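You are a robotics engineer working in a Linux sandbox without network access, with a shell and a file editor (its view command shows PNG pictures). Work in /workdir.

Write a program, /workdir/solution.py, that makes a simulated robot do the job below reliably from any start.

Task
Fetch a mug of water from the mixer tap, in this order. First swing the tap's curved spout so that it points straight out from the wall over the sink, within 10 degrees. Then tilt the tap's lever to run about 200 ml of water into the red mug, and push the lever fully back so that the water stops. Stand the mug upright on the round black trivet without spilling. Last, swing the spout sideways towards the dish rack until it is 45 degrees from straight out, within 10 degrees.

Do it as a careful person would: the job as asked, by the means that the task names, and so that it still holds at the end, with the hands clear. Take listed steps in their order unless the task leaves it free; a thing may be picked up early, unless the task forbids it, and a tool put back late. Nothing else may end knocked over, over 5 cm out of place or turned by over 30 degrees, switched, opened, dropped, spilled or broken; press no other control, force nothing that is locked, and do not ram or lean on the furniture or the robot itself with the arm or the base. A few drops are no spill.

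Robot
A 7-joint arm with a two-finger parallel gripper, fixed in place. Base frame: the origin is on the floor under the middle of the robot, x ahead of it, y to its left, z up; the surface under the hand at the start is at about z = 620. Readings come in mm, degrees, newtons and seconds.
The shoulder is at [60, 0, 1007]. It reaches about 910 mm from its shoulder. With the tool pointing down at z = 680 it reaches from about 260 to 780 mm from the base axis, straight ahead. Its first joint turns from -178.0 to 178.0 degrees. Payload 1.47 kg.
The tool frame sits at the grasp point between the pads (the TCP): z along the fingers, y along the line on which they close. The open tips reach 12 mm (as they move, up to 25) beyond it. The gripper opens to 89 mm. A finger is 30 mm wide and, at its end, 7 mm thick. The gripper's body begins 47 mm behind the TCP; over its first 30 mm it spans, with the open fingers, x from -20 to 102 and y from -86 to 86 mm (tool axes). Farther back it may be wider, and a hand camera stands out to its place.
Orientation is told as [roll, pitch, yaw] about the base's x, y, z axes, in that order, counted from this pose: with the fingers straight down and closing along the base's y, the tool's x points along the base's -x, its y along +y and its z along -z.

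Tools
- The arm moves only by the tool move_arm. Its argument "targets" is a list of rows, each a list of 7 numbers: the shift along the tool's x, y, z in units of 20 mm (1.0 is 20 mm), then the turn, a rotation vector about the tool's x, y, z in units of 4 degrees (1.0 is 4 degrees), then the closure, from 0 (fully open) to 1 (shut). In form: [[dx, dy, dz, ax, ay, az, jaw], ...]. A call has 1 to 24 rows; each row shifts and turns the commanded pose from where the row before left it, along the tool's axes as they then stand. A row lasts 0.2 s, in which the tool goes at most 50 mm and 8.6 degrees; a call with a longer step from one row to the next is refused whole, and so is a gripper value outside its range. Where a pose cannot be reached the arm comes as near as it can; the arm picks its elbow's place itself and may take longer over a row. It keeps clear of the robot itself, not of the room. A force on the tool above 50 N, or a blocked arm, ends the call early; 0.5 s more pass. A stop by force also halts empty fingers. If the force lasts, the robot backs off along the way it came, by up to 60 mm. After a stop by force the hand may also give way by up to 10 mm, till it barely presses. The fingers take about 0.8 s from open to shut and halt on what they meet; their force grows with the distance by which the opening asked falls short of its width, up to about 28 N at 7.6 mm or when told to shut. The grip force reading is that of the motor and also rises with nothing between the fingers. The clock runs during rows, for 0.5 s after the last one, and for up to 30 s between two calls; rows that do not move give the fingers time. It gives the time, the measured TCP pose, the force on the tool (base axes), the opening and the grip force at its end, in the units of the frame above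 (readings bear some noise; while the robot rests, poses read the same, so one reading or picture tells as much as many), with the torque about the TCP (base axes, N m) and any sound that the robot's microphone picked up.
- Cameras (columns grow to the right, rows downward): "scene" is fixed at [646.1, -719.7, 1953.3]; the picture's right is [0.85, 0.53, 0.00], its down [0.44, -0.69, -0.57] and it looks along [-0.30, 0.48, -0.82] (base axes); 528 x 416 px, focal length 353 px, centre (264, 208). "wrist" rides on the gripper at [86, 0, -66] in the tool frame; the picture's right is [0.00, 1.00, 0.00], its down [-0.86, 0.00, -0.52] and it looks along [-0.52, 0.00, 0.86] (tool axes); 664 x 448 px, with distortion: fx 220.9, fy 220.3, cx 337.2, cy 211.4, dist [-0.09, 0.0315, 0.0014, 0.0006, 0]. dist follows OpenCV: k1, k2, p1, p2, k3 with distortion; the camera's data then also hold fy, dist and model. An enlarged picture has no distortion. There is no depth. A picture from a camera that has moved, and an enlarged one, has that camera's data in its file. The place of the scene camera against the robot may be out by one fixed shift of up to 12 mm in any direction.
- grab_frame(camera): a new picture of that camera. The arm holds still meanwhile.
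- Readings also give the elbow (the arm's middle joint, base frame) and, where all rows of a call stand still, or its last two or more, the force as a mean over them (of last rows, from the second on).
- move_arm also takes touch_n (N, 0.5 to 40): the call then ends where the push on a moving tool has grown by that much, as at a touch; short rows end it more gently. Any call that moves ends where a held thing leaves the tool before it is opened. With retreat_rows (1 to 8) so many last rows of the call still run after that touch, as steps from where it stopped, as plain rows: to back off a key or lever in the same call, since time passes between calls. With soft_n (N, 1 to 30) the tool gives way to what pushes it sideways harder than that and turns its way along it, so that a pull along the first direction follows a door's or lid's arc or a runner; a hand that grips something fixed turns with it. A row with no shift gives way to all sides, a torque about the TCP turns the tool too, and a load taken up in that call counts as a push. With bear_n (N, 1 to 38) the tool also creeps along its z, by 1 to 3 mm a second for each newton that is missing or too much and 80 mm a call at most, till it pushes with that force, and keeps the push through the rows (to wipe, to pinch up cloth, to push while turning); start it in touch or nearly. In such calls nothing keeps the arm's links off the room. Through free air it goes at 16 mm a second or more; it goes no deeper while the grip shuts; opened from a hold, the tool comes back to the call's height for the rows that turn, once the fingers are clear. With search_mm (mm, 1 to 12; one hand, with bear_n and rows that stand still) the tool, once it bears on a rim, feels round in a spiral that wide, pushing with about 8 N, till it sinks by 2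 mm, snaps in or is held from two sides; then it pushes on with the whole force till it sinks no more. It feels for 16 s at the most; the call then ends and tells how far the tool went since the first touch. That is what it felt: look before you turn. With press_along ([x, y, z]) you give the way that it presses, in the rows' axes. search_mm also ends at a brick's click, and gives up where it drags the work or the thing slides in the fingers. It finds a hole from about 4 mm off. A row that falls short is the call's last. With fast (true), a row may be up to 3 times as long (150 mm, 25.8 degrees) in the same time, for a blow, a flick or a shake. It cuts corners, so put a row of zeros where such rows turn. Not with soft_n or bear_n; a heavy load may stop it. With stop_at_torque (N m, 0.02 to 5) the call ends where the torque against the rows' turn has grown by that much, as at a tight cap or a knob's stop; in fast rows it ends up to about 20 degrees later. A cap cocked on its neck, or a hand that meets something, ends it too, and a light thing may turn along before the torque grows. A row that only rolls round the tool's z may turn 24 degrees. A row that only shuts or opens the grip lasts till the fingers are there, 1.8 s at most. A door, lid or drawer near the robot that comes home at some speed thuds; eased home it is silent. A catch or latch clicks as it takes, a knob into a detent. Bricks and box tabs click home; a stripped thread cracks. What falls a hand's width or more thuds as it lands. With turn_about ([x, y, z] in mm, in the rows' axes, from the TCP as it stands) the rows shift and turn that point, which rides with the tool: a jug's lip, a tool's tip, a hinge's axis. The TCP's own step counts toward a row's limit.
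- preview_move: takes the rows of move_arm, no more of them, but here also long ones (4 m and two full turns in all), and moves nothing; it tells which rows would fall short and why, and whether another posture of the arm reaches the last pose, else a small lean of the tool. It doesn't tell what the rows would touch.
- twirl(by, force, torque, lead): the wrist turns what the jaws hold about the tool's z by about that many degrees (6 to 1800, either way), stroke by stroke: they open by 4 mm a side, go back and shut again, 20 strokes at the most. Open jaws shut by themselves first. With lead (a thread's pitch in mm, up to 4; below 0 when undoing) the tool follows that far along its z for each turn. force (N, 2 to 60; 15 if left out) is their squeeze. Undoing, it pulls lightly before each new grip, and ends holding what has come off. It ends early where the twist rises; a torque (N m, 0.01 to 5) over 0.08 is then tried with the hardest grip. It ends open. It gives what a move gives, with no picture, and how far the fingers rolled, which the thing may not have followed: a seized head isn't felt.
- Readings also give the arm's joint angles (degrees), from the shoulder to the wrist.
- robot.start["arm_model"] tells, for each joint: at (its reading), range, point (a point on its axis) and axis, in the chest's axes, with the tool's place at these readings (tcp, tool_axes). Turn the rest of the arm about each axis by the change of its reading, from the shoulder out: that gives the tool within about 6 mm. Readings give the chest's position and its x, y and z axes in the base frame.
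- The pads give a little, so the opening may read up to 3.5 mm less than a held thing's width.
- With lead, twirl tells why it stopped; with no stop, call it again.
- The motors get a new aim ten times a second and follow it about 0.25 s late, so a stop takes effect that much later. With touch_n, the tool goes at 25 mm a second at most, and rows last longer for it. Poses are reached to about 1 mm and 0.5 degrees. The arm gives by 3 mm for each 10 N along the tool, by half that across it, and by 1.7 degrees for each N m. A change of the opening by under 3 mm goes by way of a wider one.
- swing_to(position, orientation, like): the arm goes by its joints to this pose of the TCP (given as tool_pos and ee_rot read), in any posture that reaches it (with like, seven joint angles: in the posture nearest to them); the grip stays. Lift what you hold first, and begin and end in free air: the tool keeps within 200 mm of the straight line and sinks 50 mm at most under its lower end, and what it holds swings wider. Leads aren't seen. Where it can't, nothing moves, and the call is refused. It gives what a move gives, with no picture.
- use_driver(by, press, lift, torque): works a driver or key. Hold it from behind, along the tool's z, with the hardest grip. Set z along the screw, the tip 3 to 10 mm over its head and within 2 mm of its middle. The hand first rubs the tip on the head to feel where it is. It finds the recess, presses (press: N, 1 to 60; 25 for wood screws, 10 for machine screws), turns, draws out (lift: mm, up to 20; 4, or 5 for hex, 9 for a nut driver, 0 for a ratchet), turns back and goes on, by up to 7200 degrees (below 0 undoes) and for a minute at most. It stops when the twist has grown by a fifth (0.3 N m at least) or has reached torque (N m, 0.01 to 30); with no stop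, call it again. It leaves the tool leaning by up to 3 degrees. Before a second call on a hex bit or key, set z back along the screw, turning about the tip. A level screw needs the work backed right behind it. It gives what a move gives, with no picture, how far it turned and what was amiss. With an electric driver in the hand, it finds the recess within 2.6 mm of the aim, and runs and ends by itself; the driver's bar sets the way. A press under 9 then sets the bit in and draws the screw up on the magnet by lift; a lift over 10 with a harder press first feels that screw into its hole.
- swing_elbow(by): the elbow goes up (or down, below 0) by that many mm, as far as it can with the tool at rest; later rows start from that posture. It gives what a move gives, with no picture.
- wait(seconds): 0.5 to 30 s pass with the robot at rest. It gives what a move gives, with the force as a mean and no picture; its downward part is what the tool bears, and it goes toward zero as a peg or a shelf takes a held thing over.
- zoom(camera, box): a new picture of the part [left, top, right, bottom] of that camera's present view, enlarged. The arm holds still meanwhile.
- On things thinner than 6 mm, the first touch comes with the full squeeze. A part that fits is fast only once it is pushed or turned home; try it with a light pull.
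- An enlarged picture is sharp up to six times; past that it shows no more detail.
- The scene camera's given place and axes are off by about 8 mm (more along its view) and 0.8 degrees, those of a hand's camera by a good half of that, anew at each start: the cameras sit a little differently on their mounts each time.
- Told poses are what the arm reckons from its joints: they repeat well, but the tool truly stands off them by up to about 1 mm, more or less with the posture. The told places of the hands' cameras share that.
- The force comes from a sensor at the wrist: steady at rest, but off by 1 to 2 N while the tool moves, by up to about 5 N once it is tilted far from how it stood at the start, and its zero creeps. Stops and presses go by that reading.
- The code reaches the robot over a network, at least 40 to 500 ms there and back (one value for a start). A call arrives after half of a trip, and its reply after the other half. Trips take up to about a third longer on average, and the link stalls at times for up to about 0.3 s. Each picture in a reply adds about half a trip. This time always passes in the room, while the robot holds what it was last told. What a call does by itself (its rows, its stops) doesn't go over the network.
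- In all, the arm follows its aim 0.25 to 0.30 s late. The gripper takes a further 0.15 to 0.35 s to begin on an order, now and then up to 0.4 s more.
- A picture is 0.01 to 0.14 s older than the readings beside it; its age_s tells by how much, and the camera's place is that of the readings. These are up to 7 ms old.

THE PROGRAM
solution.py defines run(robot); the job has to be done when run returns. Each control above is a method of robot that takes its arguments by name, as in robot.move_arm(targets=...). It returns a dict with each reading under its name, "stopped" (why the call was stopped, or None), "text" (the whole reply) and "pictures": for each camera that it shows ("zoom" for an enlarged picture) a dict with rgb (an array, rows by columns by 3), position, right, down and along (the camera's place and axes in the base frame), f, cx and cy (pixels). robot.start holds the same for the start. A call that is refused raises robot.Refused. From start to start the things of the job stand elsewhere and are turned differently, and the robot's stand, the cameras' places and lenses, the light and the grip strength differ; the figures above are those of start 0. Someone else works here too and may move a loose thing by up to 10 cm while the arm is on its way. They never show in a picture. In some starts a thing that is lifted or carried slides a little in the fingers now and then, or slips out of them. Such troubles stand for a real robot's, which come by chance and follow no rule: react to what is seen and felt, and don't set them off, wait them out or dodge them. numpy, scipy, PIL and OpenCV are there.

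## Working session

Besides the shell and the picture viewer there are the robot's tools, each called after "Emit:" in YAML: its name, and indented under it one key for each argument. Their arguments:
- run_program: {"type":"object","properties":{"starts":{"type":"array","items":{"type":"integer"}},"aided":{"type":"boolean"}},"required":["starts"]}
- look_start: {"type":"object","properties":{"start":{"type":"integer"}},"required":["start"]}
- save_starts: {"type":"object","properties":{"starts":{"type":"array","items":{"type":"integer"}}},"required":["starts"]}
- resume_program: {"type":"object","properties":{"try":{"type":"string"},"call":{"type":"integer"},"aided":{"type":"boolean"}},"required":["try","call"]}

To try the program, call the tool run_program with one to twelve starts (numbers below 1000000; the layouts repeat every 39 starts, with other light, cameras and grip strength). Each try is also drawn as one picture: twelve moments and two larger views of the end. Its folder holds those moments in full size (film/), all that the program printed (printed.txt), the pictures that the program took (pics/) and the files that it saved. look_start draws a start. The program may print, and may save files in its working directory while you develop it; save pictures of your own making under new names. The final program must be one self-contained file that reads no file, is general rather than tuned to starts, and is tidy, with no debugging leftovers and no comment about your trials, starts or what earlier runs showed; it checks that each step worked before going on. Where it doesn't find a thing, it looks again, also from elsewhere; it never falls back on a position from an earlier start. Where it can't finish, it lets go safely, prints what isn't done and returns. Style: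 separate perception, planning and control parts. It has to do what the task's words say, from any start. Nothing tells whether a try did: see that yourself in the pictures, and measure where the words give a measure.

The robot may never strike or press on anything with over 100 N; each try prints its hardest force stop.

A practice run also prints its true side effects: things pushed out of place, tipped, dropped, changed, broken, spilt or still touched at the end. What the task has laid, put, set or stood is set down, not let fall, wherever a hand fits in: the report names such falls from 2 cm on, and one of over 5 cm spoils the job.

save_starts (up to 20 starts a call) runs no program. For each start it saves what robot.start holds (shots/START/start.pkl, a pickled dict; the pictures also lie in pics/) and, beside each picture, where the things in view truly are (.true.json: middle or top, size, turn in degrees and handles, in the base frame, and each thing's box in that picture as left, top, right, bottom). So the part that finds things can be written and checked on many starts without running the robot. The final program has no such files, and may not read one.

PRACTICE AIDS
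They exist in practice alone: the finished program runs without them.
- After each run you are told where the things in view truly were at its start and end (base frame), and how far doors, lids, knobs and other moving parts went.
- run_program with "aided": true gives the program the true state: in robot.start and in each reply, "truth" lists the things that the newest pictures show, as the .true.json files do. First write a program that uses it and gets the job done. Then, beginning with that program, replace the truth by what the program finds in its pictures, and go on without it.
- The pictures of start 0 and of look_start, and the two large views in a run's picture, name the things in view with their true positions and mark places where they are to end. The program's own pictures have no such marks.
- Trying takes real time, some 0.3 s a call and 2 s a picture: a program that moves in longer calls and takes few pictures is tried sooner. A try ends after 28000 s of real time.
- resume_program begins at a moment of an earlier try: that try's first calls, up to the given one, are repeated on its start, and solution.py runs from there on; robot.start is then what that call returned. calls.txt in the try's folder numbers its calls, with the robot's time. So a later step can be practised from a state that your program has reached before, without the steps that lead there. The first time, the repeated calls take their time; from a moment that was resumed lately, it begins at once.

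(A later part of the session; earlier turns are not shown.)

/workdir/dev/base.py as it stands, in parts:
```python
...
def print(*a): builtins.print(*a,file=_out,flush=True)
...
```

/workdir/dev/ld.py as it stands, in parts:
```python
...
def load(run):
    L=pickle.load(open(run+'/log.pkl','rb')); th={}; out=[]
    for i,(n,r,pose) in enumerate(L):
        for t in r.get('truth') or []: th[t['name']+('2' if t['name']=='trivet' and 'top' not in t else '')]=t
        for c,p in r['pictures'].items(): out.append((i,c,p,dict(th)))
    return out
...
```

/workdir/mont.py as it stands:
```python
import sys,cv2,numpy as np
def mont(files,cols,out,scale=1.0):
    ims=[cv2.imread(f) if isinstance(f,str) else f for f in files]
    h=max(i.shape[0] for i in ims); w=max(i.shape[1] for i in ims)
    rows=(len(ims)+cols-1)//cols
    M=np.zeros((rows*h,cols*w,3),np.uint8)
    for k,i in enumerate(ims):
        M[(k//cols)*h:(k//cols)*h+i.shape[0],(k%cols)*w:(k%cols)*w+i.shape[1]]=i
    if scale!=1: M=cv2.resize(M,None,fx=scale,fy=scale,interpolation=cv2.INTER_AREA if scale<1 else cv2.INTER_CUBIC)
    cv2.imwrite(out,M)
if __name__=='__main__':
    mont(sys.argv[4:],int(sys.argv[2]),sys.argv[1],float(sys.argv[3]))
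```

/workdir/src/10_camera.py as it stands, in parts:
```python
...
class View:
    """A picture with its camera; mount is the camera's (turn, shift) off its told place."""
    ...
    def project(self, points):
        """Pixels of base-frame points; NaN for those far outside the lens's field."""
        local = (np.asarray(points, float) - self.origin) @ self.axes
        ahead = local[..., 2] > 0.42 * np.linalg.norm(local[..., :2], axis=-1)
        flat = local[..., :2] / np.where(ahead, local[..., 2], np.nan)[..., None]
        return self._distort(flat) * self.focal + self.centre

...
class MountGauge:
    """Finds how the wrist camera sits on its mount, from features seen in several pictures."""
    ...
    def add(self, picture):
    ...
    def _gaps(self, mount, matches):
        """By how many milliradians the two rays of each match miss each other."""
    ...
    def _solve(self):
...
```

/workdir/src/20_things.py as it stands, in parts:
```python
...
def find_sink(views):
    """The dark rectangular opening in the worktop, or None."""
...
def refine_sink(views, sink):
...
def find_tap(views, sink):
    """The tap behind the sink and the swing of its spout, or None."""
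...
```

Emit:
run_program:
  starts: [0,2,6,7]

```text
start 0: the program ran to its end; ended at 104 s after 57 calls; force stops 0; side effects: mug is still touched; picture: runs/008_start0/film.png
truly, at the start (base frame, mm): tap spout middle [665.0, 227.0, 1127.0], turned to -40.0 degrees (shut 0.0, open 60.0); mug middle [235.0, -477.0, 893.0], turned -179.0 degrees; trivet top [290.0, -630.0, 864.0], turned -90.0 degrees; peg jaw middle [440.0, -175.0, 965.0], turned to -1.8 degrees (shut -12.0, open 22.0); clothes peg middle [440.0, -176.0, 950.0], turned -90.0 degrees
truly, at the end (base frame, mm): tap spout middle [647.0, 176.0, 1127.0], turned to -0.1 degrees (shut 0.0, open 60.0); mug middle [510.0, 158.0, 668.0], turned -83.0 degrees; trivet top [290.0, -630.0, 864.0], turned -90.0 degrees; basket strainer middle [572.0, 178.0, 595.0], turned -90.0 degrees; tap lever middle [664.0, 176.0, 916.0], turned to 0.0 degrees (shut 0.0, open 30.0); dish soap middle [745.0, 297.0, 914.0], turned -90.0 degrees; dish soap pump middle [743.0, 296.0, 1008.0], slid to -0.0 (shut 0.0, open 12.0); scouring cream middle [745.0, 387.0, 966.0], turned -98.0 degrees; hand soap middle [751.0, -86.0, 914.0], turned -98.0 degrees; degreaser spray middle [718.0, 501.0, 966.0], turned -90.0 degrees
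truly, parts that move: tap spout turns from 0 (shut) to 60 (open) degrees: -40 at the start, -40.2 to -0.1 on the way, -0.1 at the end; peg jaw turns from -12 (shut) to 22 (open) degrees: -1.8 at the start, -1.8 to -1.8 on the way, -1.8 at the end; first sink socket switch turns from 0 (shut) to 16 (open) degrees: 0 at the start, 0 to 0 on the way, 0 at the end; hand soap pump slides from 0 (shut) to 12 (open) mm: -0 at the start, -0 to -0 on the way, -0 at the end; bottle wash pump slides from 0 (shut) to 12 (open) mm: -0 at the start, -0 to -0 on the way, -0 at the end; second sink socket switch turns from 0 (shut) to 16 (open) degrees: 0 at the start, 0 to 0 on the way, 0 at the end; scouring cream flip cap turns from 0 (shut) to 150 (open) degrees: -0 at the start, -0 to -0 on the way, -0 at the end; dish soap pump slides from 0 (shut) to 12 (open) mm: -0 at the start, -0 to -0 on the way, -0 at the end
Stopped because nothing bears the mug where it should stand. Not done: run about 200 ml into the mug and shut the tap; stand the mug on the trivet; swing the spout towards the dish rack.
The mug could not be set down: nothing bears the mug where it should stand.

start 2: the program ran to its end; ended at 161 s after 84 calls; force stops 0; side effects: none; picture: runs/008_start2/film.png
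truly, at the start (base frame, mm): tap spout middle [665.0, 127.0, 1127.0], turned to -40.0 degrees (shut 0.0, open 60.0); mug middle [267.0, -579.0, 893.0], turned 3.0 degrees; trivet top [290.0, -730.0, 864.0], turned -90.0 degrees; peg jaw middle [440.0, -275.0, 965.0], turned to -1.8 degrees (shut -12.0, open 22.0); clothes peg middle [440.0, -276.0, 950.0], turned -90.0 degrees; tap lever middle [664.0, 76.0, 916.0], turned to 0.0 degrees (shut 0.0, open 30.0)
truly, at the end (base frame, mm): tap spout middle [669.0, 20.0, 1127.0], turned to 44.4 degrees (shut 0.0, open 60.0); mug middle [301.0, -738.0, 911.0], turned -47.0 degrees; hand soap pump middle [749.0, -187.0, 1008.0], slid to -0.0 (shut 0.0, open 12.0); peg jaw middle [440.0, -275.0, 965.0], turned to -1.8 degrees (shut -12.0, open 22.0); bottle wash pump middle [744.0, -253.0, 1008.0], slid to -0.0 (shut 0.0, open 12.0); brown cloth middle [580.0, -302.0, 926.0], its own corners [[454.0, -323.0, 900.0], [704.0, -326.0, 902.0], [703.0, -294.0, 871.0], [457.0, -297.0, 876.0]], 26% lying open; tap lever middle [664.0, 76.0, 916.0], turned to 0.0 degrees (shut 0.0, open 30.0); hand soap middle [751.0, -186.0, 914.0], turned -98.0 degrees; first sink socket switch middle [765.0, -166.0, 1542.0], turned to 0.0 degrees (shut 0.0, open 16.0); bottle wash middle [746.0, -253.0, 914.0], turned -85.0 degrees; clear plastic tub middle [595.0, -401.0, 921.0], turned -90.0 degrees; second sink socket switch middle [765.0, -272.0, 1550.0], turned to 0.0 degrees (shut 0.0, open 16.0); dish soap pump middle [743.0, 196.0, 1008.0], slid to -0.0 (shut 0.0, open 12.0)
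truly, parts that move: tap spout turns from 0 (shut) to 60 (open) degrees: -40 at the start, -40 to 44.4 on the way, 44.4 at the end; peg jaw turns from -12 (shut) to 22 (open) degrees: -1.8 at the start, -1.8 to -1.8 on the way, -1.8 at the end; tap lever turns from 0 (shut) to 30 (open) degrees: 0 at the start, 0 to 0.4 on the way, 0 at the end; hand soap pump slides from 0 (shut) to 12 (open) mm: -0 at the start, -0 to -0 on the way, -0 at the end; bottle wash pump slides from 0 (shut) to 12 (open) mm: -0 at the start, -0 to -0 on the way, -0 at the end; first sink socket switch turns from 0 (shut) to 16 (open) degrees: 0 at the start, 0 to 0 on the way, 0 at the end; second sink socket switch turns from 0 (shut) to 16 (open) degrees: 0 at the start, 0 to 0 on the way, 0 at the end; scouring cream flip cap turns from 0 (shut) to 150 (open) degrees: -0 at the start, -0 to -0 on the way, -0 at the end
Done: about 208 ml in the mug, spout 45 degrees towards the rack.

start 6: the program ran to its end; ended at 159 s after 81 calls; force stops 0; side effects: none; picture: runs/008_start6/film.png
truly, at the start (base frame, mm): tap spout middle [765.0, 177.0, 1127.0], turned to -40.0 degrees (shut 0.0, open 60.0); mug middle [380.0, -558.0, 894.0], turned -90.0 degrees; trivet top [390.0, -680.0, 864.0], turned -90.0 degrees; peg jaw middle [540.0, -225.0, 965.0], turned to -1.8 degrees (shut -12.0, open 22.0); clothes peg middle [540.0, -226.0, 950.0], turned -90.0 degrees
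truly, at the end (base frame, mm): tap spout middle [770.0, 70.0, 1127.0], turned to 44.8 degrees (shut 0.0, open 60.0); mug middle [392.0, -695.0, 911.0], turned -90.0 degrees; hand soap pump middle [849.0, -137.0, 1008.0], slid to -0.0 (shut 0.0, open 12.0); peg jaw middle [540.0, -225.0, 965.0], turned to -1.8 degrees (shut -12.0, open 22.0); bottle wash pump middle [844.0, -203.0, 1008.0], slid to -0.0 (shut 0.0, open 12.0); brown cloth middle [680.0, -252.0, 926.0], its own corners [[554.0, -273.0, 900.0], [804.0, -276.0, 902.0], [803.0, -244.0, 871.0], [557.0, -247.0, 876.0]], 26% lying open; tap lever middle [764.0, 126.0, 916.0], turned to 0.0 degrees (shut 0.0, open 30.0); hand soap middle [851.0, -136.0, 914.0], turned -98.0 degrees; first sink socket switch middle [865.0, -116.0, 1542.0], turned to 0.0 degrees (shut 0.0, open 16.0); bottle wash middle [846.0, -203.0, 914.0], turned -85.0 degrees; clear plastic tub middle [695.0, -351.0, 921.0], turned -90.0 degrees; second sink socket switch middle [865.0, -222.0, 1550.0], turned to 0.0 degrees (shut 0.0, open 16.0); dish soap pump middle [843.0, 246.0, 1008.0], slid to -0.0 (shut 0.0, open 12.0)
truly, parts that move: tap spout turns from 0 (shut) to 60 (open) degrees: -40 at the start, -40 to 44.8 on the way, 44.8 at the end; peg jaw turns from -12 (shut) to 22 (open) degrees: -1.8 at the start, -1.8 to -1.8 on the way, -1.8 at the end; hand soap pump slides from 0 (shut) to 12 (open) mm: -0 at the start, -0 to -0 on the way, -0 at the end; bottle wash pump slides from 0 (shut) to 12 (open) mm: -0 at the start, -0 to -0 on the way, -0 at the end; first sink socket switch turns from 0 (shut) to 16 (open) degrees: 0 at the start, 0 to 0 on the way, 0 at the end; second sink socket switch turns from 0 (shut)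 to 16 (open) degrees: 0 at the start, 0 to 0 on the way, 0 at the end; scouring cream flip cap turns from 0 (shut) to 150 (open) degrees: -0 at the start, -0 to -0 on the way, -0 at the end; dish soap pump slides from 0 (shut) to 12 (open) mm: -0 at the start, -0 to -0 on the way, -0 at the end
Done: about 208 ml in the mug, spout 45 degrees towards the rack.

start 7: the program ran to its end; ended at 185 s after 84 calls; force stops 0; side effects: none; picture: runs/008_start7/film.png
truly, at the start (base frame, mm): tap spout middle [665.0, 227.0, 1127.0], turned to -40.0 degrees (shut 0.0, open 60.0); mug middle [280.0, -508.0, 894.0], turned -90.0 degrees; trivet top [290.0, -630.0, 864.0], turned -90.0 degrees
truly, at the end (base frame, mm): tap spout middle [670.0, 120.0, 1127.0], turned to 45.0 degrees (shut 0.0, open 60.0); mug middle [289.0, -642.0, 911.0], turned -95.0 degrees; hand soap pump middle [749.0, -87.0, 1008.0], slid to -0.0 (shut 0.0, open 12.0); peg jaw middle [440.0, -175.0, 965.0], turned to -1.8 degrees (shut -12.0, open 22.0); bottle wash pump middle [744.0, -153.0, 1008.0], slid to -0.0 (shut 0.0, open 12.0); clothes peg middle [440.0, -176.0, 950.0], turned -90.0 degrees; brown cloth middle [580.0, -202.0, 926.0], its own corners [[454.0, -223.0, 900.0], [704.0, -226.0, 902.0], [703.0, -194.0, 871.0], [457.0, -197.0, 876.0]], 26% lying open; tap lever middle [664.0, 176.0, 916.0], turned to 0.0 degrees (shut 0.0, open 30.0); hand soap middle [751.0, -86.0, 914.0], turned -98.0 degrees; first sink socket switch middle [765.0, -66.0, 1542.0], turned to 0.0 degrees (shut 0.0, open 16.0); bottle wash middle [746.0, -153.0, 914.0], turned -85.0 degrees; clear plastic tub middle [595.0, -301.0, 921.0], turned -90.0 degrees; second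 sink socket switch middle [765.0, -172.0, 1550.0], turned to 0.0 degrees (shut 0.0, open 16.0); dish soap pump middle [743.0, 296.0, 1008.0], slid to -0.0 (shut 0.0, open 12.0)
truly, parts that move: tap spout turns from 0 (shut) to 60 (open) degrees: -40 at the start, -40 to 45 on the way, 45 at the end; peg jaw turns from -12 (shut) to 22 (open) degrees: -1.8 at the start, -1.8 to -1.8 on the way, -1.8 at the end; first sink socket switch turns from 0 (shut) to 16 (open) degrees: 0 at the start, 0 to 0 on the way, 0 at the end; hand soap pump slides from 0 (shut) to 12 (open) mm: -0 at the start, -0 to -0 on the way, -0 at the end; bottle wash pump slides from 0 (shut) to 12 (open) mm: -0 at the start, -0 to -0 on the way, -0 at the end; second sink socket switch turns from 0 (shut) to 16 (open) degrees: 0 at the start, 0 to 0 on the way, 0 at the end; scouring cream flip cap turns from 0 (shut) to 150 (open) degrees: -0 at the start, -0 to -0 on the way, -0 at the end; dish soap pump slides from 0 (shut) to 12 (open) mm: -0 at the start, -0 to -0 on the way, -0 at the end
Done: about 204 ml in the mug, spout 45 degrees towards the rack.
```

```bash
cd /workdir && cat > dev/pr.sh <<'E'
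#!/bin/bash
sed -E "s/ None \{\}//; s/\.0([],])/\1/g; s/, /,/g" $1/out.txt
E
dev/pr.sh runs/008_start0 | sed -n '/^24 /,$p' | cut -c1-190; grep -hE "# (down|slid|lever|tilt|water|miss|glance|SETBACK|NOT)" runs/008_start{2,6,7}/out.txt
```

```text
24 stand_mug_under_outlet/check_or_move/hover_over_mug/close_up zoom
   # rim [ 254.8 -477.5  942.6] 1.00
   # mug 1.00 182.00 0.90
25 move_mug/pick_up_mug/follow 3 48.8 [254.5,-477.4,970.7] F [0,-0.6,-0.1] w 88.7 q [-1,-11,-71,129,19,36,-61]
26 move_mug/pick_up_mug/feel_to 6 51.6 [255.4,-478.1,920] F [0.1,-0.4,-0.1] w 88.7 q [25,-11,-97,132,24,29,-68]
27 move_mug/pick_up_mug/grip 3 54.1 [255.2,-478.1,920.1] F [0.11,-0.15,-0.06] w 77.5 q [25,-11,-97,132,24,29,-68]
28 move_mug/pick_up_mug/follow 4 55.6 [254.3,-477.4,955.9] F [0.2,-0.4,-3.2] w 77.5 q [5,-10,-77,129,23,34,-66]
29 check_or_move/move_mug/follow 24 61.2 [334.6,-91.5,952.1] F [0.2,-0.1,-3.1] w 77.5 q [10,-43,-44,151,1,65,-95]
30 check_or_move/move_mug/follow 24 66.7 [463.5,93.2,728] F [0.1,0,-3] w 77.5 q [43,24,-37,141,88,39,-140]
31 check_or_move/move_mug/follow 5 68.5 [505.1,176.2,729] F [0,-0.2,-3.5] w 77.5 q [47,29,-30,131,90,36,-130]
32 check_or_move/move_mug/set_down_mug/wide grab_frame
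   # held 0.54
   # rim [504.  175.3 750.9] 0.72
   # slid [-1.1 -0.9 -0.1]
33 move_mug/set_down_mug/follow 1 69.8 [507.2,177.2,714] F [0.1,-0.1,-2.9] w 77.5 q [46,32,-29,130,93,36,-132]
34 check_or_move/move_mug/set_down_mug/upward_force 0 71.2 [507.2,177,714.1] F [0.15,-0.16,-2.88] w 77.5 q [46,32,-29,130,93,36,-132]
35 move_mug/set_down_mug/feel_to 10 74.3 [507.3,177.8,694.4] F [0.2,-0.3,-2.1] w 77.5 q [46,36,-29,128,97,38,-135] STOP stopped in row 10: the force on the tool changed by as much as was ask
36 check_or_move/move_mug/set_down_mug/upward_force 0 75.6 [507.5,177.9,694.4] F [0.01,-0.1,-2.73] w 77.5 q [46,36,-29,128,97,38,-135]
37 move_mug/set_down_mug/feel_to 3 76.9 [507.7,177.5,694.4] F [-0.1,-0.5,-2.2] w 77.5 q [46,36,-29,128,96,38,-135] STOP stopped in row 3: the force on the tool changed by as much as was aske
38 check_or_move/move_mug/set_down_mug/upward_force 0 78.3 [507.8,177.7,694.4] F [-0.04,-0.21,-2.89] w 77.5 q [46,36,-29,128,97,38,-135]
39 move_mug/set_down_mug/feel_to 4 79.7 [507.6,177.7,694.3] F [0.2,0.1,-2.8] w 77.5 q [46,36,-29,128,96,38,-135] STOP stopped in row 3: the force on the tool changed by as much as was aske {
40 check_or_move/move_mug/set_down_mug/upward_force 0 81.0 [507.5,177.4,694.5] F [0.02,0.17,-2.94] w 77.5 q [46,36,-29,128,96,38,-135]
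41 move_mug/set_down_mug/feel_to 6 82.3 [507.7,177.7,694.3] F [-0.1,-0.2,-3] w 77.5 q [45,36,-29,128,96,38,-135] STOP stopped in row 3: the force on the tool changed by as much as was aske {
42 check_or_move/move_mug/set_down_mug/upward_force 0 83.7 [507,177.5,694.6] F [-0.1,-0.1,-2.98] w 77.5 q [46,36,-29,128,96,37,-135]
43 move_mug/set_down_mug/feel_to 10 84.9 [507.2,177.5,694.5] F [0,0,-3] w 77.5 q [46,36,-29,128,96,37,-135] STOP stopped in row 3: the force on the tool changed by as much as was aske {}
44 check_or_move/move_mug/set_down_mug/upward_force 0 86.2 [507.4,177.5,694.5] F [-0.06,0.04,-3.12] w 77.5 q [46,36,-29,128,96,37,-135]
45 give_up/set_down_mug/wide grab_frame
   # held 0.50
   # rim [506.4 176.6 716.2] 0.74
   # slid [-1.  -0.9 -0.3]
46 give_up/set_down_mug/follow 1 87.8 [507.6,177.3,712.8] F [0,0,-3.2] w 77.5 q [46,32,-30,129,93,36,-132]
47 give_up/set_down_mug/upward_force 0 89.1 [508.3,178.1,713.8] F [-0.01,-0.05,-3.11] w 77.5 q [46,32,-30,129,93,36,-132]
48 give_up/set_down_mug/feel_to 9 91.8 [508.7,178.4,694.6] F [0,-0.1,-2.7] w 77.5 q [45,36,-28,128,96,37,-135] STOP stopped in row 9: the force on the tool changed by as much as was aske {}
49 give_up/set_down_mug/upward_force 0 93.1 [508.9,178.4,694.7] F [-0.01,-0.01,-2.89] w 77.5 q [45,36,-28,128,96,37,-135]
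50 give_up/set_down_mug/feel_to 3 94.6 [508.7,178,694.4] F [-0.1,-0.1,-3] w 77.5 q [45,36,-28,128,96,37,-135] STOP stopped in row 3: the force on the tool changed by as much as was aske {}
51 give_up/set_down_mug/upward_force 0 95.9 [509,178.1,694.6] F [-0.04,-0.2,-2.99] w 77.5 q [45,36,-28,128,96,37,-135]
52 give_up/set_down_mug/feel_to 4 97.3 [508.3,178.6,694.3] F [0,0,-3.1] w 77.5 q [45,36,-28,128,96,37,-135] STOP stopped in row 3: the force on the tool changed by as much as was aske {}
53 give_up/set_down_mug/upward_force 0 98.7 [508.6,178.2,694.6] F [-0.02,0.02,-3.08] w 77.5 q [45,36,-28,128,96,37,-135]
54 give_up/set_down_mug/feel_to 6 100.0 [508.6,178.8,694.5] F [0.1,0.1,-2.9] w 77.5 q [45,35,-28,128,96,37,-135] STOP stopped in row 3: the force on the tool changed by as much as was aske {
55 give_up/set_down_mug/upward_force 0 101.3 [508.8,178.6,694.6] F [-0.02,0.15,-2.86] w 77.5 q [45,35,-28,128,96,37,-135]
56 give_up/set_down_mug/feel_to 10 102.7 [508.7,178.3,694.4] F [-0.4,-0.1,-2.2] w 77.5 q [45,35,-28,128,96,37,-135] STOP stopped in row 3: the force on the tool changed by as much as was ask
57 give_up/set_down_mug/upward_force 0 104.0 [509,178.4,694.5] F [-0.22,0.09,-2.8] w 77.5 q [45,35,-28,128,96,36,-135]
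   # glance 0.75 [ 246.  -582.   937.6]
   # slid [ 1.9 -1.8 -6.3]
   # down 2.00 [-0.1  0.   0.4] 5.44
   # tilt 1.00 [3.1 8.2] 0.82
   # lever 0.54 14.46 0.49 [-14.1, 0.0, -2.7]
   # tilt 1.00 [2.3 8.4] 0.86
   # water 35.00 1.32 0.84
   # slid [ -2.   -1.2 -15.7]
   # down 2.00 [-0.5 -0.3 -0.8] 6.04
   # miss [-4.1  2.6 -1.1]
   # glance 1.00 [ 379.7 -540.1  941.7]
   # slid [-0.1  2.  -4.8]
   # down 2.00 [1.1 0.1 0.4] 5.61
   # tilt 0.99 [1.3 8.8] 0.96
   # lever 0.42 14.46 0.47 [-8.4, -0.8, -2.3]
   # tilt 0.98 [1.3 8.8] 0.93
   # water 35.00 1.29 0.85
   # slid [ -0.6  -0.3 -14.3]
   # down 2.00 [ 0.4  0.  -0.1] 3.48
   # miss [3.3 2.8 0.7]
   # glance 1.00 [ 279.1 -489.1  940.9]
   # slid [ 1.2 -0.3  0.2]
   # down 2.00 [ 0.9 -0.3 -0.5] 5.62
   # tilt 0.95 [2.2 8.7] 0.89
   # lever 0.34 14.46 0.36 [-14.9, -0.1, -1.4]
   # tilt 0.96 [2.1 8.6] 0.82
   # water 36.00 1.38 0.84
   # slid [-1.6  0.8 -0.7]
   # down 5.00 [ 0.1 -0.5 -1.2] 7.80
   # NOT SEEN the trivet
   # miss [-2.4  8.9 -0.2]
```

View /workdir/runs/008_start2/film.png

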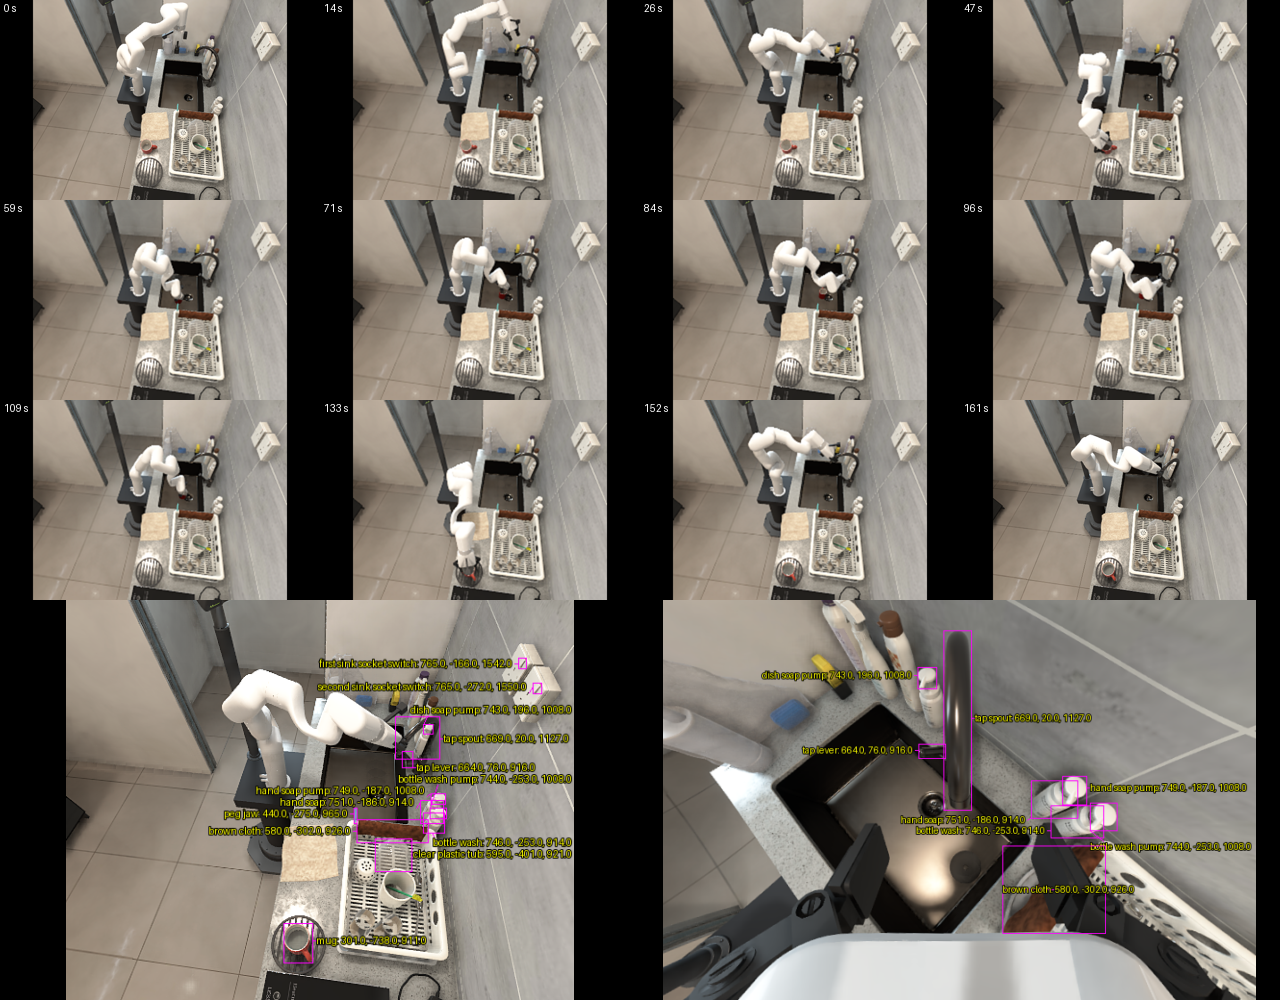

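```bash
cd /workdir && grep -B1 -E "# (tilt|trivet|tap)" runs/008_start{2,7}/out.txt | grep -v "^--" | cut -c1-130; cat > dev/t7.py <<'E'
exec(open('/workdir/dev/ld.py').read())
import re
def idx(run,pat):
    return [int(l.split()[0]) for l in open(run+'/out.txt') if re.search(pat,l) and ('grab_frame' in l or l.strip().endswith('zoom'))]
def pic(L,i): return list(L[i][1]['pictures'].values())[-1]
if __name__=='__main__':
    ims=[]
    for run,pat in (('runs/008_start2','see_tilt'),('runs/008_start7','see_tilt'),('runs/008_start7','see_trivet')):
        L=pickle.load(open(run+'/log.pkl','rb'))
        for i in idx(run,pat)[-2:]: ims.append(pic(L,i)['rgb'][:,:,::-1].copy())
    mont(ims,3,'view/a.png',1)
E
python dev/t7.py
```

```text
runs/008_start2/out.txt-   # sink [478.3  85.8 841.1  -0.7] 0.91 0.92
runs/008_start2/out.txt:   # tap [726.6  72.2 844.  -39.5] 0.80
runs/008_start2/out.txt-   # sink [478.6  86.8 842.6  -0.9] 0.91 0.92
runs/008_start2/out.txt:   # tap [727.   71.3 846.  -39.5] 0.70
runs/008_start2/out.txt-18 fill_mug/find_mug_and_trivet/look_for/wide grab_frame
runs/008_start2/out.txt:   # trivet 0.85 [ 286.9 -725.8  860.6]
runs/008_start2/out.txt-43 run_water/see_tilt/look_for/wide grab_frame
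runs/008_start2/out.txt:   # tilt 1.00 [3.1 8.2] 0.82
runs/008_start2/out.txt-52 check_or_shut/see_tilt/look_for/wide grab_frame
runs/008_start2/out.txt:   # tilt 1.00 [2.3 8.4] 0.86
runs/008_start2/out.txt-64 see_trivet/look_for/wide grab_frame
runs/008_start2/out.txt:   # trivet 0.88 [ 286.9 -724.3  860.6]
runs/008_start2/out.txt-74 check_or_move/see_trivet/look_for/wide grab_frame
runs/008_start2/out.txt:   # trivet 0.69 [ 291.4 -727.3  860.6]
runs/008_start7/out.txt-   # sink [477.2 185.4 844.9  -0.2] 0.96 0.87
runs/008_start7/out.txt:   # tap [726.4 174.5 845.6 -39.8] 0.92
runs/008_start7/out.txt-   # sink [476.7 185.1 845.9  -0.1] 0.94 0.87
runs/008_start7/out.txt:   # tap [726.1 175.6 846.4 -39.9] 0.82
runs/008_start7/out.txt-18 fill_mug/find_mug_and_trivet/look_for/wide grab_frame
runs/008_start7/out.txt:   # trivet 0.78 [ 286.7 -623.7  863.9]
runs/008_start7/out.txt-40 run_water/see_tilt/look_for/wide grab_frame
runs/008_start7/out.txt:   # tilt 0.95 [2.2 8.7] 0.89
runs/008_start7/out.txt-49 check_or_shut/see_tilt/look_for/wide grab_frame
runs/008_start7/out.txt:   # tilt 0.96 [2.1 8.6] 0.82
runs/008_start7/out.txt-61 see_trivet/look_for/wide grab_frame
runs/008_start7/out.txt:   # trivet 0.77 [ 288.2 -623.7  863.9]
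runs/008_start7/out.txt-73 check_or_move/see_trivet/look_for/wide grab_frame
runs/008_start7/out.txt:   # trivet 0.57 [ 291.2 -632.7  863.9]
runs/008_start7/out.txt-75 check_or_move/see_trivet/look_for/wide grab_frame
runs/008_start7/out.txt:   # trivet 0.93 [ 291.2 -632.7  863.9]
```

View /workdir/view/a.png

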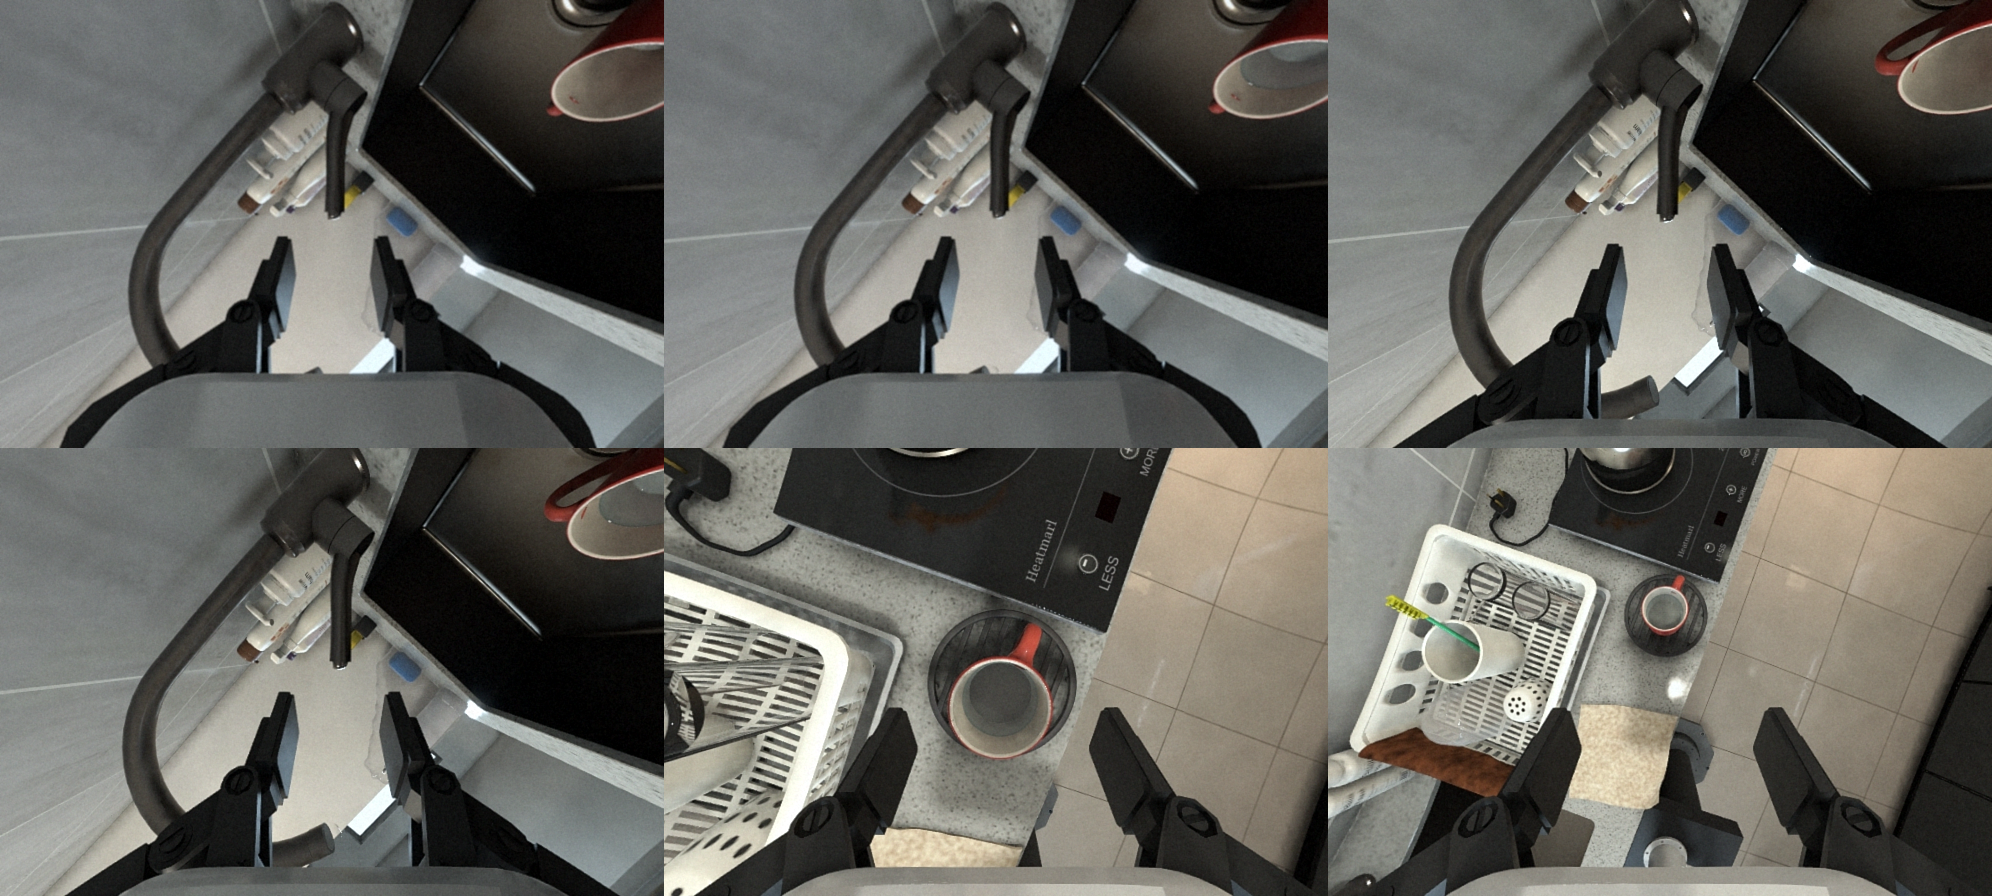

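```bash
cd /workdir && cat > dev/t8.py <<'E'
exec(open('/workdir/dev/t7.py').read().split("if __name__")[0])
for run in sys.argv[1:]:
    L=pickle.load(open(run+'/log.pkl','rb')); I=[0]+[i for i in idx(run,'wide') ]; g=MountGauge(); W=[L[i][1]['pictures']['wrist'] for i in I]
    print(run,I)
    for k,w in enumerate(W[:9]):
        g.add(w)
        if k>=2:
            m=np.array(g.matches); gp=abs(g._gaps(g.mount,m)); V=[View(x,g.mount) for x in W[:min(k+1,5)]]
            s=find_sink(V[:2]) if k==2 else s; s=refine_sink(V,s); t=find_tap(V,s)
            print('  ',k,len(m),(gp<3).sum(),(gp<1).sum(),np.degrees(g.mount[:3]),g.mount[3:],s.centre,round(s.facing,2),t and t[0].foot,fmt(DB[-1][2:]))
    import collections; print(sorted(collections.Counter(map(tuple,m[gp<3,:2].astype(int).tolist())).items()))
E
python dev/t8.py runs/008_start2 runs/008_start6
```

```text
runs/008_start2 [0, 2, 4, 6, 8, 9, 16, 18, 19, 32, 43, 52, 64, 65, 74, 77, 84]
   2 241 102 61 [0.1  0.28 0.47] [ 4.03  1.49 -2.4 ] [477.46  85.22 843.91] -0.46 [729.09  73.7  845.63] 0.86
   3 515 251 152 [0.18 0.32 0.67] [2.88 1.54 0.31] [478.37  85.77 841.14] -0.67 [726.62  72.19 844.01] 0.80
   4 1025 553 305 [0.26 0.31 0.95] [ 2.78  2.47 -1.79] [478.64  86.81 842.56] -0.95 [726.97  71.34 845.95] 0.70
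   5 1565 898 490 [0.21 0.34 0.76] [ 2.62  1.99 -1.32] [478.38  86.24 842.38] -0.76 [726.8   72.03 845.14] 0.73
   6 2348 1326 689 [0.24 0.45 0.51] [ 1.63  2.74 -3.65] [477.38  85.67 844.75] -0.55 [726.75  73.56 846.6 ] 0.76
   7 2718 1424 719 [0.3  0.47 0.28] [ 1.87  3.52 -3.03] [476.94  85.01 844.51] -0.32 [726.44  74.43 845.61] 0.74
   8 3094 1500 748 [0.33 0.48 0.24] [ 1.92  3.87 -2.86] [476.86  84.87 844.43] -0.28 [726.39  74.6  845.38] 0.74
[((0, 1), 63), ((0, 2), 14), ((0, 3), 79), ((0, 4), 72), ((0, 5), 76), ((0, 6), 79), ((0, 7), 21), ((0, 8), 18), ((1, 2), 24), ((1, 3), 56), ((1, 4), 36), ((1, 5), 55), ((1, 6), 172), ((1, 7), 21), ((1, 8), 18), ((2, 3), 6), ((2, 4), 4), ((2, 5), 2), ((2, 6), 19), ((2, 7), 2), ((2, 8), 2), ((3, 4), 184), ((3, 5), 207), ((3, 6), 80), ((3, 7), 17), ((3, 8), 8), ((4, 6), 49), ((4, 7), 12), ((4, 8), 7), ((5, 6), 43), ((5, 7), 14), ((5, 8), 14), ((6, 7), 13), ((6, 8), 13)]
runs/008_start6 [0, 2, 4, 6, 8, 9, 16, 18, 19, 30, 40, 49, 61, 62, 71, 74, 81]
   2 306 187 154 [-0.6   0.04  0.23] [-1.16 -0.78 -3.78] [577.47 134.88 844.52] 0.15 [825.33 125.67 845.73] 0.97
   3 624 380 316 [-0.58 -0.02  0.49] [-0.42 -0.05 -5.07] [577.35 134.66 846.4 ] -0.06 [825.94 125.18 846.98] 0.92
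   4 1329 898 745 [-0.71 -0.01  0.41] [-0.57 -1.09 -5.79] [576.81 134.72 846.66] -0.0 [825.96 125.74 847.22] 0.79
   5 2125 1445 1209 [-0.72 -0.01  0.4 ] [-0.53 -1.16 -5.91] [576.72 134.71 846.72] 0.01 [825.94 125.77 847.25] 0.80
   6 2976 1962 1595 [-0.65  0.02  0.4 ] [-1.18 -0.54 -6.2 ] [576.79 134.8  847.05] 0.0 [825.91 126.33 847.36] 0.78
   7 3359 2090 1694 [-0.65  0.02  0.42] [-1.13 -0.53 -6.08] [576.89 134.83 846.96] -0.02 [825.92 126.22 847.36] 0.79
   8 3771 2240 1808 [-0.65  0.02  0.44] [-1.18 -0.62 -5.97] [576.95 134.87 846.88] -0.03 [825.96 126.16 847.33] 0.79
[((0, 1), 103), ((0, 2), 43), ((0, 3), 74), ((0, 4), 87), ((0, 5), 96), ((0, 6), 15), ((0, 7), 48), ((0, 8), 42), ((1, 2), 43), ((1, 3), 84), ((1, 4), 62), ((1, 5), 59), ((1, 6), 106), ((1, 7), 31), ((1, 8), 43), ((2, 3), 36), ((2, 4), 27), ((2, 5), 24), ((2, 6), 61), ((2, 7), 2), ((2, 8), 4), ((3, 4), 341), ((3, 5), 369), ((3, 6), 151), ((3, 7), 13), ((3, 8), 12), ((4, 6), 98), ((4, 7), 8), ((4, 8), 13), ((5, 6), 88), ((5, 7), 11), ((5, 8), 13), ((6, 7), 12), ((6, 8), 21)]
```

```bash
cd /workdir && cat > dev/t9.py <<'E'
exec(open('/workdir/dev/ld.py').read())
import os
TAP={}
def truetap(start):
    t=json.load(open(glob.glob(f'/workdir/shots/{start%39}/pics/*scene.true.json')[0])); t=t if isinstance(t,list) else t.get('things',t)
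    return np.array([x for x in t if x['name']=='tap spout'][0]['pivot'])-[0,0,100]
def nuis(g,st,sr):
    matches=np.array(g.matches); n=len(g.shots); base=list(g.shots); kept=matches[abs(g._gaps(g.mount,matches))<6]
    def f(p):
        d=p[6:].reshape(n,6); g.shots=[(s[0]@Rotation.from_rotvec(d[i,:3]*sr).as_matrix(),s[1]+d[i,3:]*st) for i,s in enumerate(base)]
        r=g._gaps(p[:6]*g.SPREAD,kept); r=np.sign(r)*np.sqrt(2*(np.sqrt(1+r*r)-1))
        return np.r_[r,p]
    p=least_squares(f,np.r_[g.mount/g.SPREAD,np.zeros(6*n)]).x; g.shots=base; return p[:6]*g.SPREAD
for run in sys.argv[1:]:
    L=pickle.load(open(run+'/log.pkl','rb')); W=[r['pictures']['wrist'] for n,r,_ in L if 'wrist' in r['pictures']][:5]; T=truetap(int(run.split('start')[1]))
    g=MountGauge()
    for w in W: g.add(w)
    Ms=[g.mount,nuis(g,.5,.0003),nuis(g,.5,.0015)]
    o=np.array([s[1] for s in g.shots]); g.matches=[m for m in g.matches if np.linalg.norm(o[m[0]]-o[m[1]])>130]; g._solve(); Ms.append(g.mount)
    s0=find_sink([View(w) for w in W[:2]]); out=[]
    for M in Ms:
        V=[View(w,M) for w in W]; s=refine_sink(V,s0); t=find_tap(V,s); out.append('%5.2f %s'%(s.facing,np.round(t[0].foot-T,1)))
    print(run[5:],*out,sep=' | ')
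E
python dev/t9.py runs/007_start{1,3,4,5} runs/008_start{0,2,6,7}
```

```text
007_start1 | -0.16 [ 0.  -0.4  0.8] | -0.27 [ 0.2 -1.   2.1] | -0.23 [ 0.2 -1.   1.9] | -0.11 [-0.1 -0.1  1.1]
007_start3 | -0.19 [0.9 0.  0.6] | -0.08 [ 0.6  0.6 -0.7] | -0.08 [ 0.5  0.9 -0.2] | -0.19 [ 0.8 -0.   0.9]
007_start4 | -0.07 [-0.8 -0.5  1.3] | -0.04 [-1.   0.   2.1] | -0.12 [-1.  -0.3  3. ] | -0.08 [-0.8 -1.1  1. ]
007_start5 | -0.02 [ 0.1 -0.6  1.5] | -0.06 [-0.1 -0.7  3.3] | -0.02 [-0.  -0.4  4. ] | -0.00 [ 0.1 -0.4  1.6]
008_start0 | -0.07 [-0.2  0.3  2. ] |  0.03 [-0.4  0.6  1.2] | -0.07 [-0.4  0.5  2.2] | -0.12 [-0.4 -0.3  1.6]
008_start2 | -0.95 [ 1.  -4.7 -0. ] | -0.89 [ 1.1 -4.2  2.1] | -0.79 [ 0.7 -4.1 -1.2] | -0.94 [ 1.  -4.5 -0.1]
008_start6 | -0.00 [-0.  -0.3  1.2] | -0.08 [ 0.  -0.9  0.9] | -0.02 [-0.  -0.8  0.6] | -0.05 [-0.  -0.4  1. ]
008_start7 | -0.12 [ 0.1 -0.4  0.4] | -0.30 [ 0.4 -1.2  0.5] | -0.33 [ 0.4 -1.4  0.7] | -0.24 [ 0.3 -1.2  0.2]
```

```bash
cd /workdir && cat > dev/t10.py <<'E'
exec(open('/workdir/dev/t9.py').read().split("for run in sys")[0])
for run in ('runs/008_start0','runs/008_start2','runs/008_start6','runs/008_start7'):
    L=pickle.load(open(run+'/log.pkl','rb')); a,b=[L[i][1]['pictures']['wrist'] for i in (8,9)]; A,B=View(a),View(b)
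    print(run,a.get('age_s'),b.get('age_s'),[L[i][1].get('t') for i in (6,7,8,9,10)],A.origin-B.origin,np.degrees(Rotation.from_matrix(A.axes.T@B.axes).as_rotvec()),np.round(cv2.phaseCorrelate(A.grey[:220],B.grey[:220])[0],2),np.round(a['dist'],4),a['f'])
L=pickle.load(open('runs/008_start2/log.pkl','rb')); W=[r['pictures']['wrist'] for n,r,_ in L if 'wrist' in r['pictures']][:5]
g=MountGauge()
for w in W: g.add(w)
m=np.array(g.matches); M2=np.r_[np.radians([.33,.48,.1]),1.9,3.9,-2.9]
g1,g2=g._gaps(g.mount,m),g._gaps(M2,m); ims=[w['rgb'][:,:,::-1].copy() for w in W]
for pr in sorted(set(map(tuple,m[:,:2].astype(int).tolist()))):
    k=(m[:,0]==pr[0])&(m[:,1]==pr[1])&(np.minimum(abs(g1),abs(g2))<5); print(pr,k.sum(),'%.2f %.2f | %.2f %.2f'%(np.median(g1[k]),np.median(abs(g1[k])),np.median(g2[k]),np.median(abs(g2[k]))))
for x,a,b in zip(m,g1,g2):
    if min(abs(a),abs(b))<5:
        for i,r in((int(x[0]),x[2:5]),(int(x[1]),x[5:8])):
            v=View(W[i]); p=v.project(v.origin+v.axes@r); cv2.circle(ims[i],(int(p[0]),int(p[1])),2,(0,0,255) if abs(a)<abs(b)-1 else (0,255,0) if abs(b)<abs(a)-1 else (255,128,0),-1)
mont(ims,3,'view/a.png',1)
E
python dev/t10.py
```

```text
runs/008_start0 0.035 0.026 [None, 16.8, None, None, 20.3] [0. 0. 0.] [-0. -0.  0.] [0.48 0.49] [-0.09  0.03  0.    0.    0.  ] 220.9
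runs/008_start2 0.128 0.12 [None, 14.3, None, None, 17.4] [0.1 0.1 1. ] [ 0.04 -0.1  -0.02] [1.8  0.57] [-0.09  0.03  0.    0.    0.  ] 220.9
runs/008_start6 0.038 0.017 [None, 15.0, None, None, 18.7] [ 0.   0.1 -0.1] [ 0.   -0.    0.01] [0.46 0.52] [-0.09  0.03  0.    0.    0.  ] 220.9
runs/008_start7 0.043 0.047 [None, 16.1, None, None, 20.3] [ 0.1  0.2 -0.1] [-0.01 -0.03 -0.  ] [0.47 0.49] [-0.09  0.03  0.    0.    0.  ] 220.9
(0, 1) 71 -0.32 0.78 | 0.48 1.08
(0, 2) 15 2.87 2.87 | 0.62 1.16
(0, 3) 91 0.57 0.76 | 0.84 0.91
(0, 4) 75 -0.29 0.68 | -1.16 1.25
(1, 2) 31 -0.60 1.17 | -0.44 1.56
(1, 3) 68 0.84 1.33 | 1.08 1.58
(1, 4) 48 -1.32 1.64 | -2.38 2.43
(2, 3) 12 0.53 0.78 | 2.83 2.83
(2, 4) 4 -0.26 0.88 | -1.84 1.84
(3, 4) 217 -0.46 1.20 | -1.61 1.84
```

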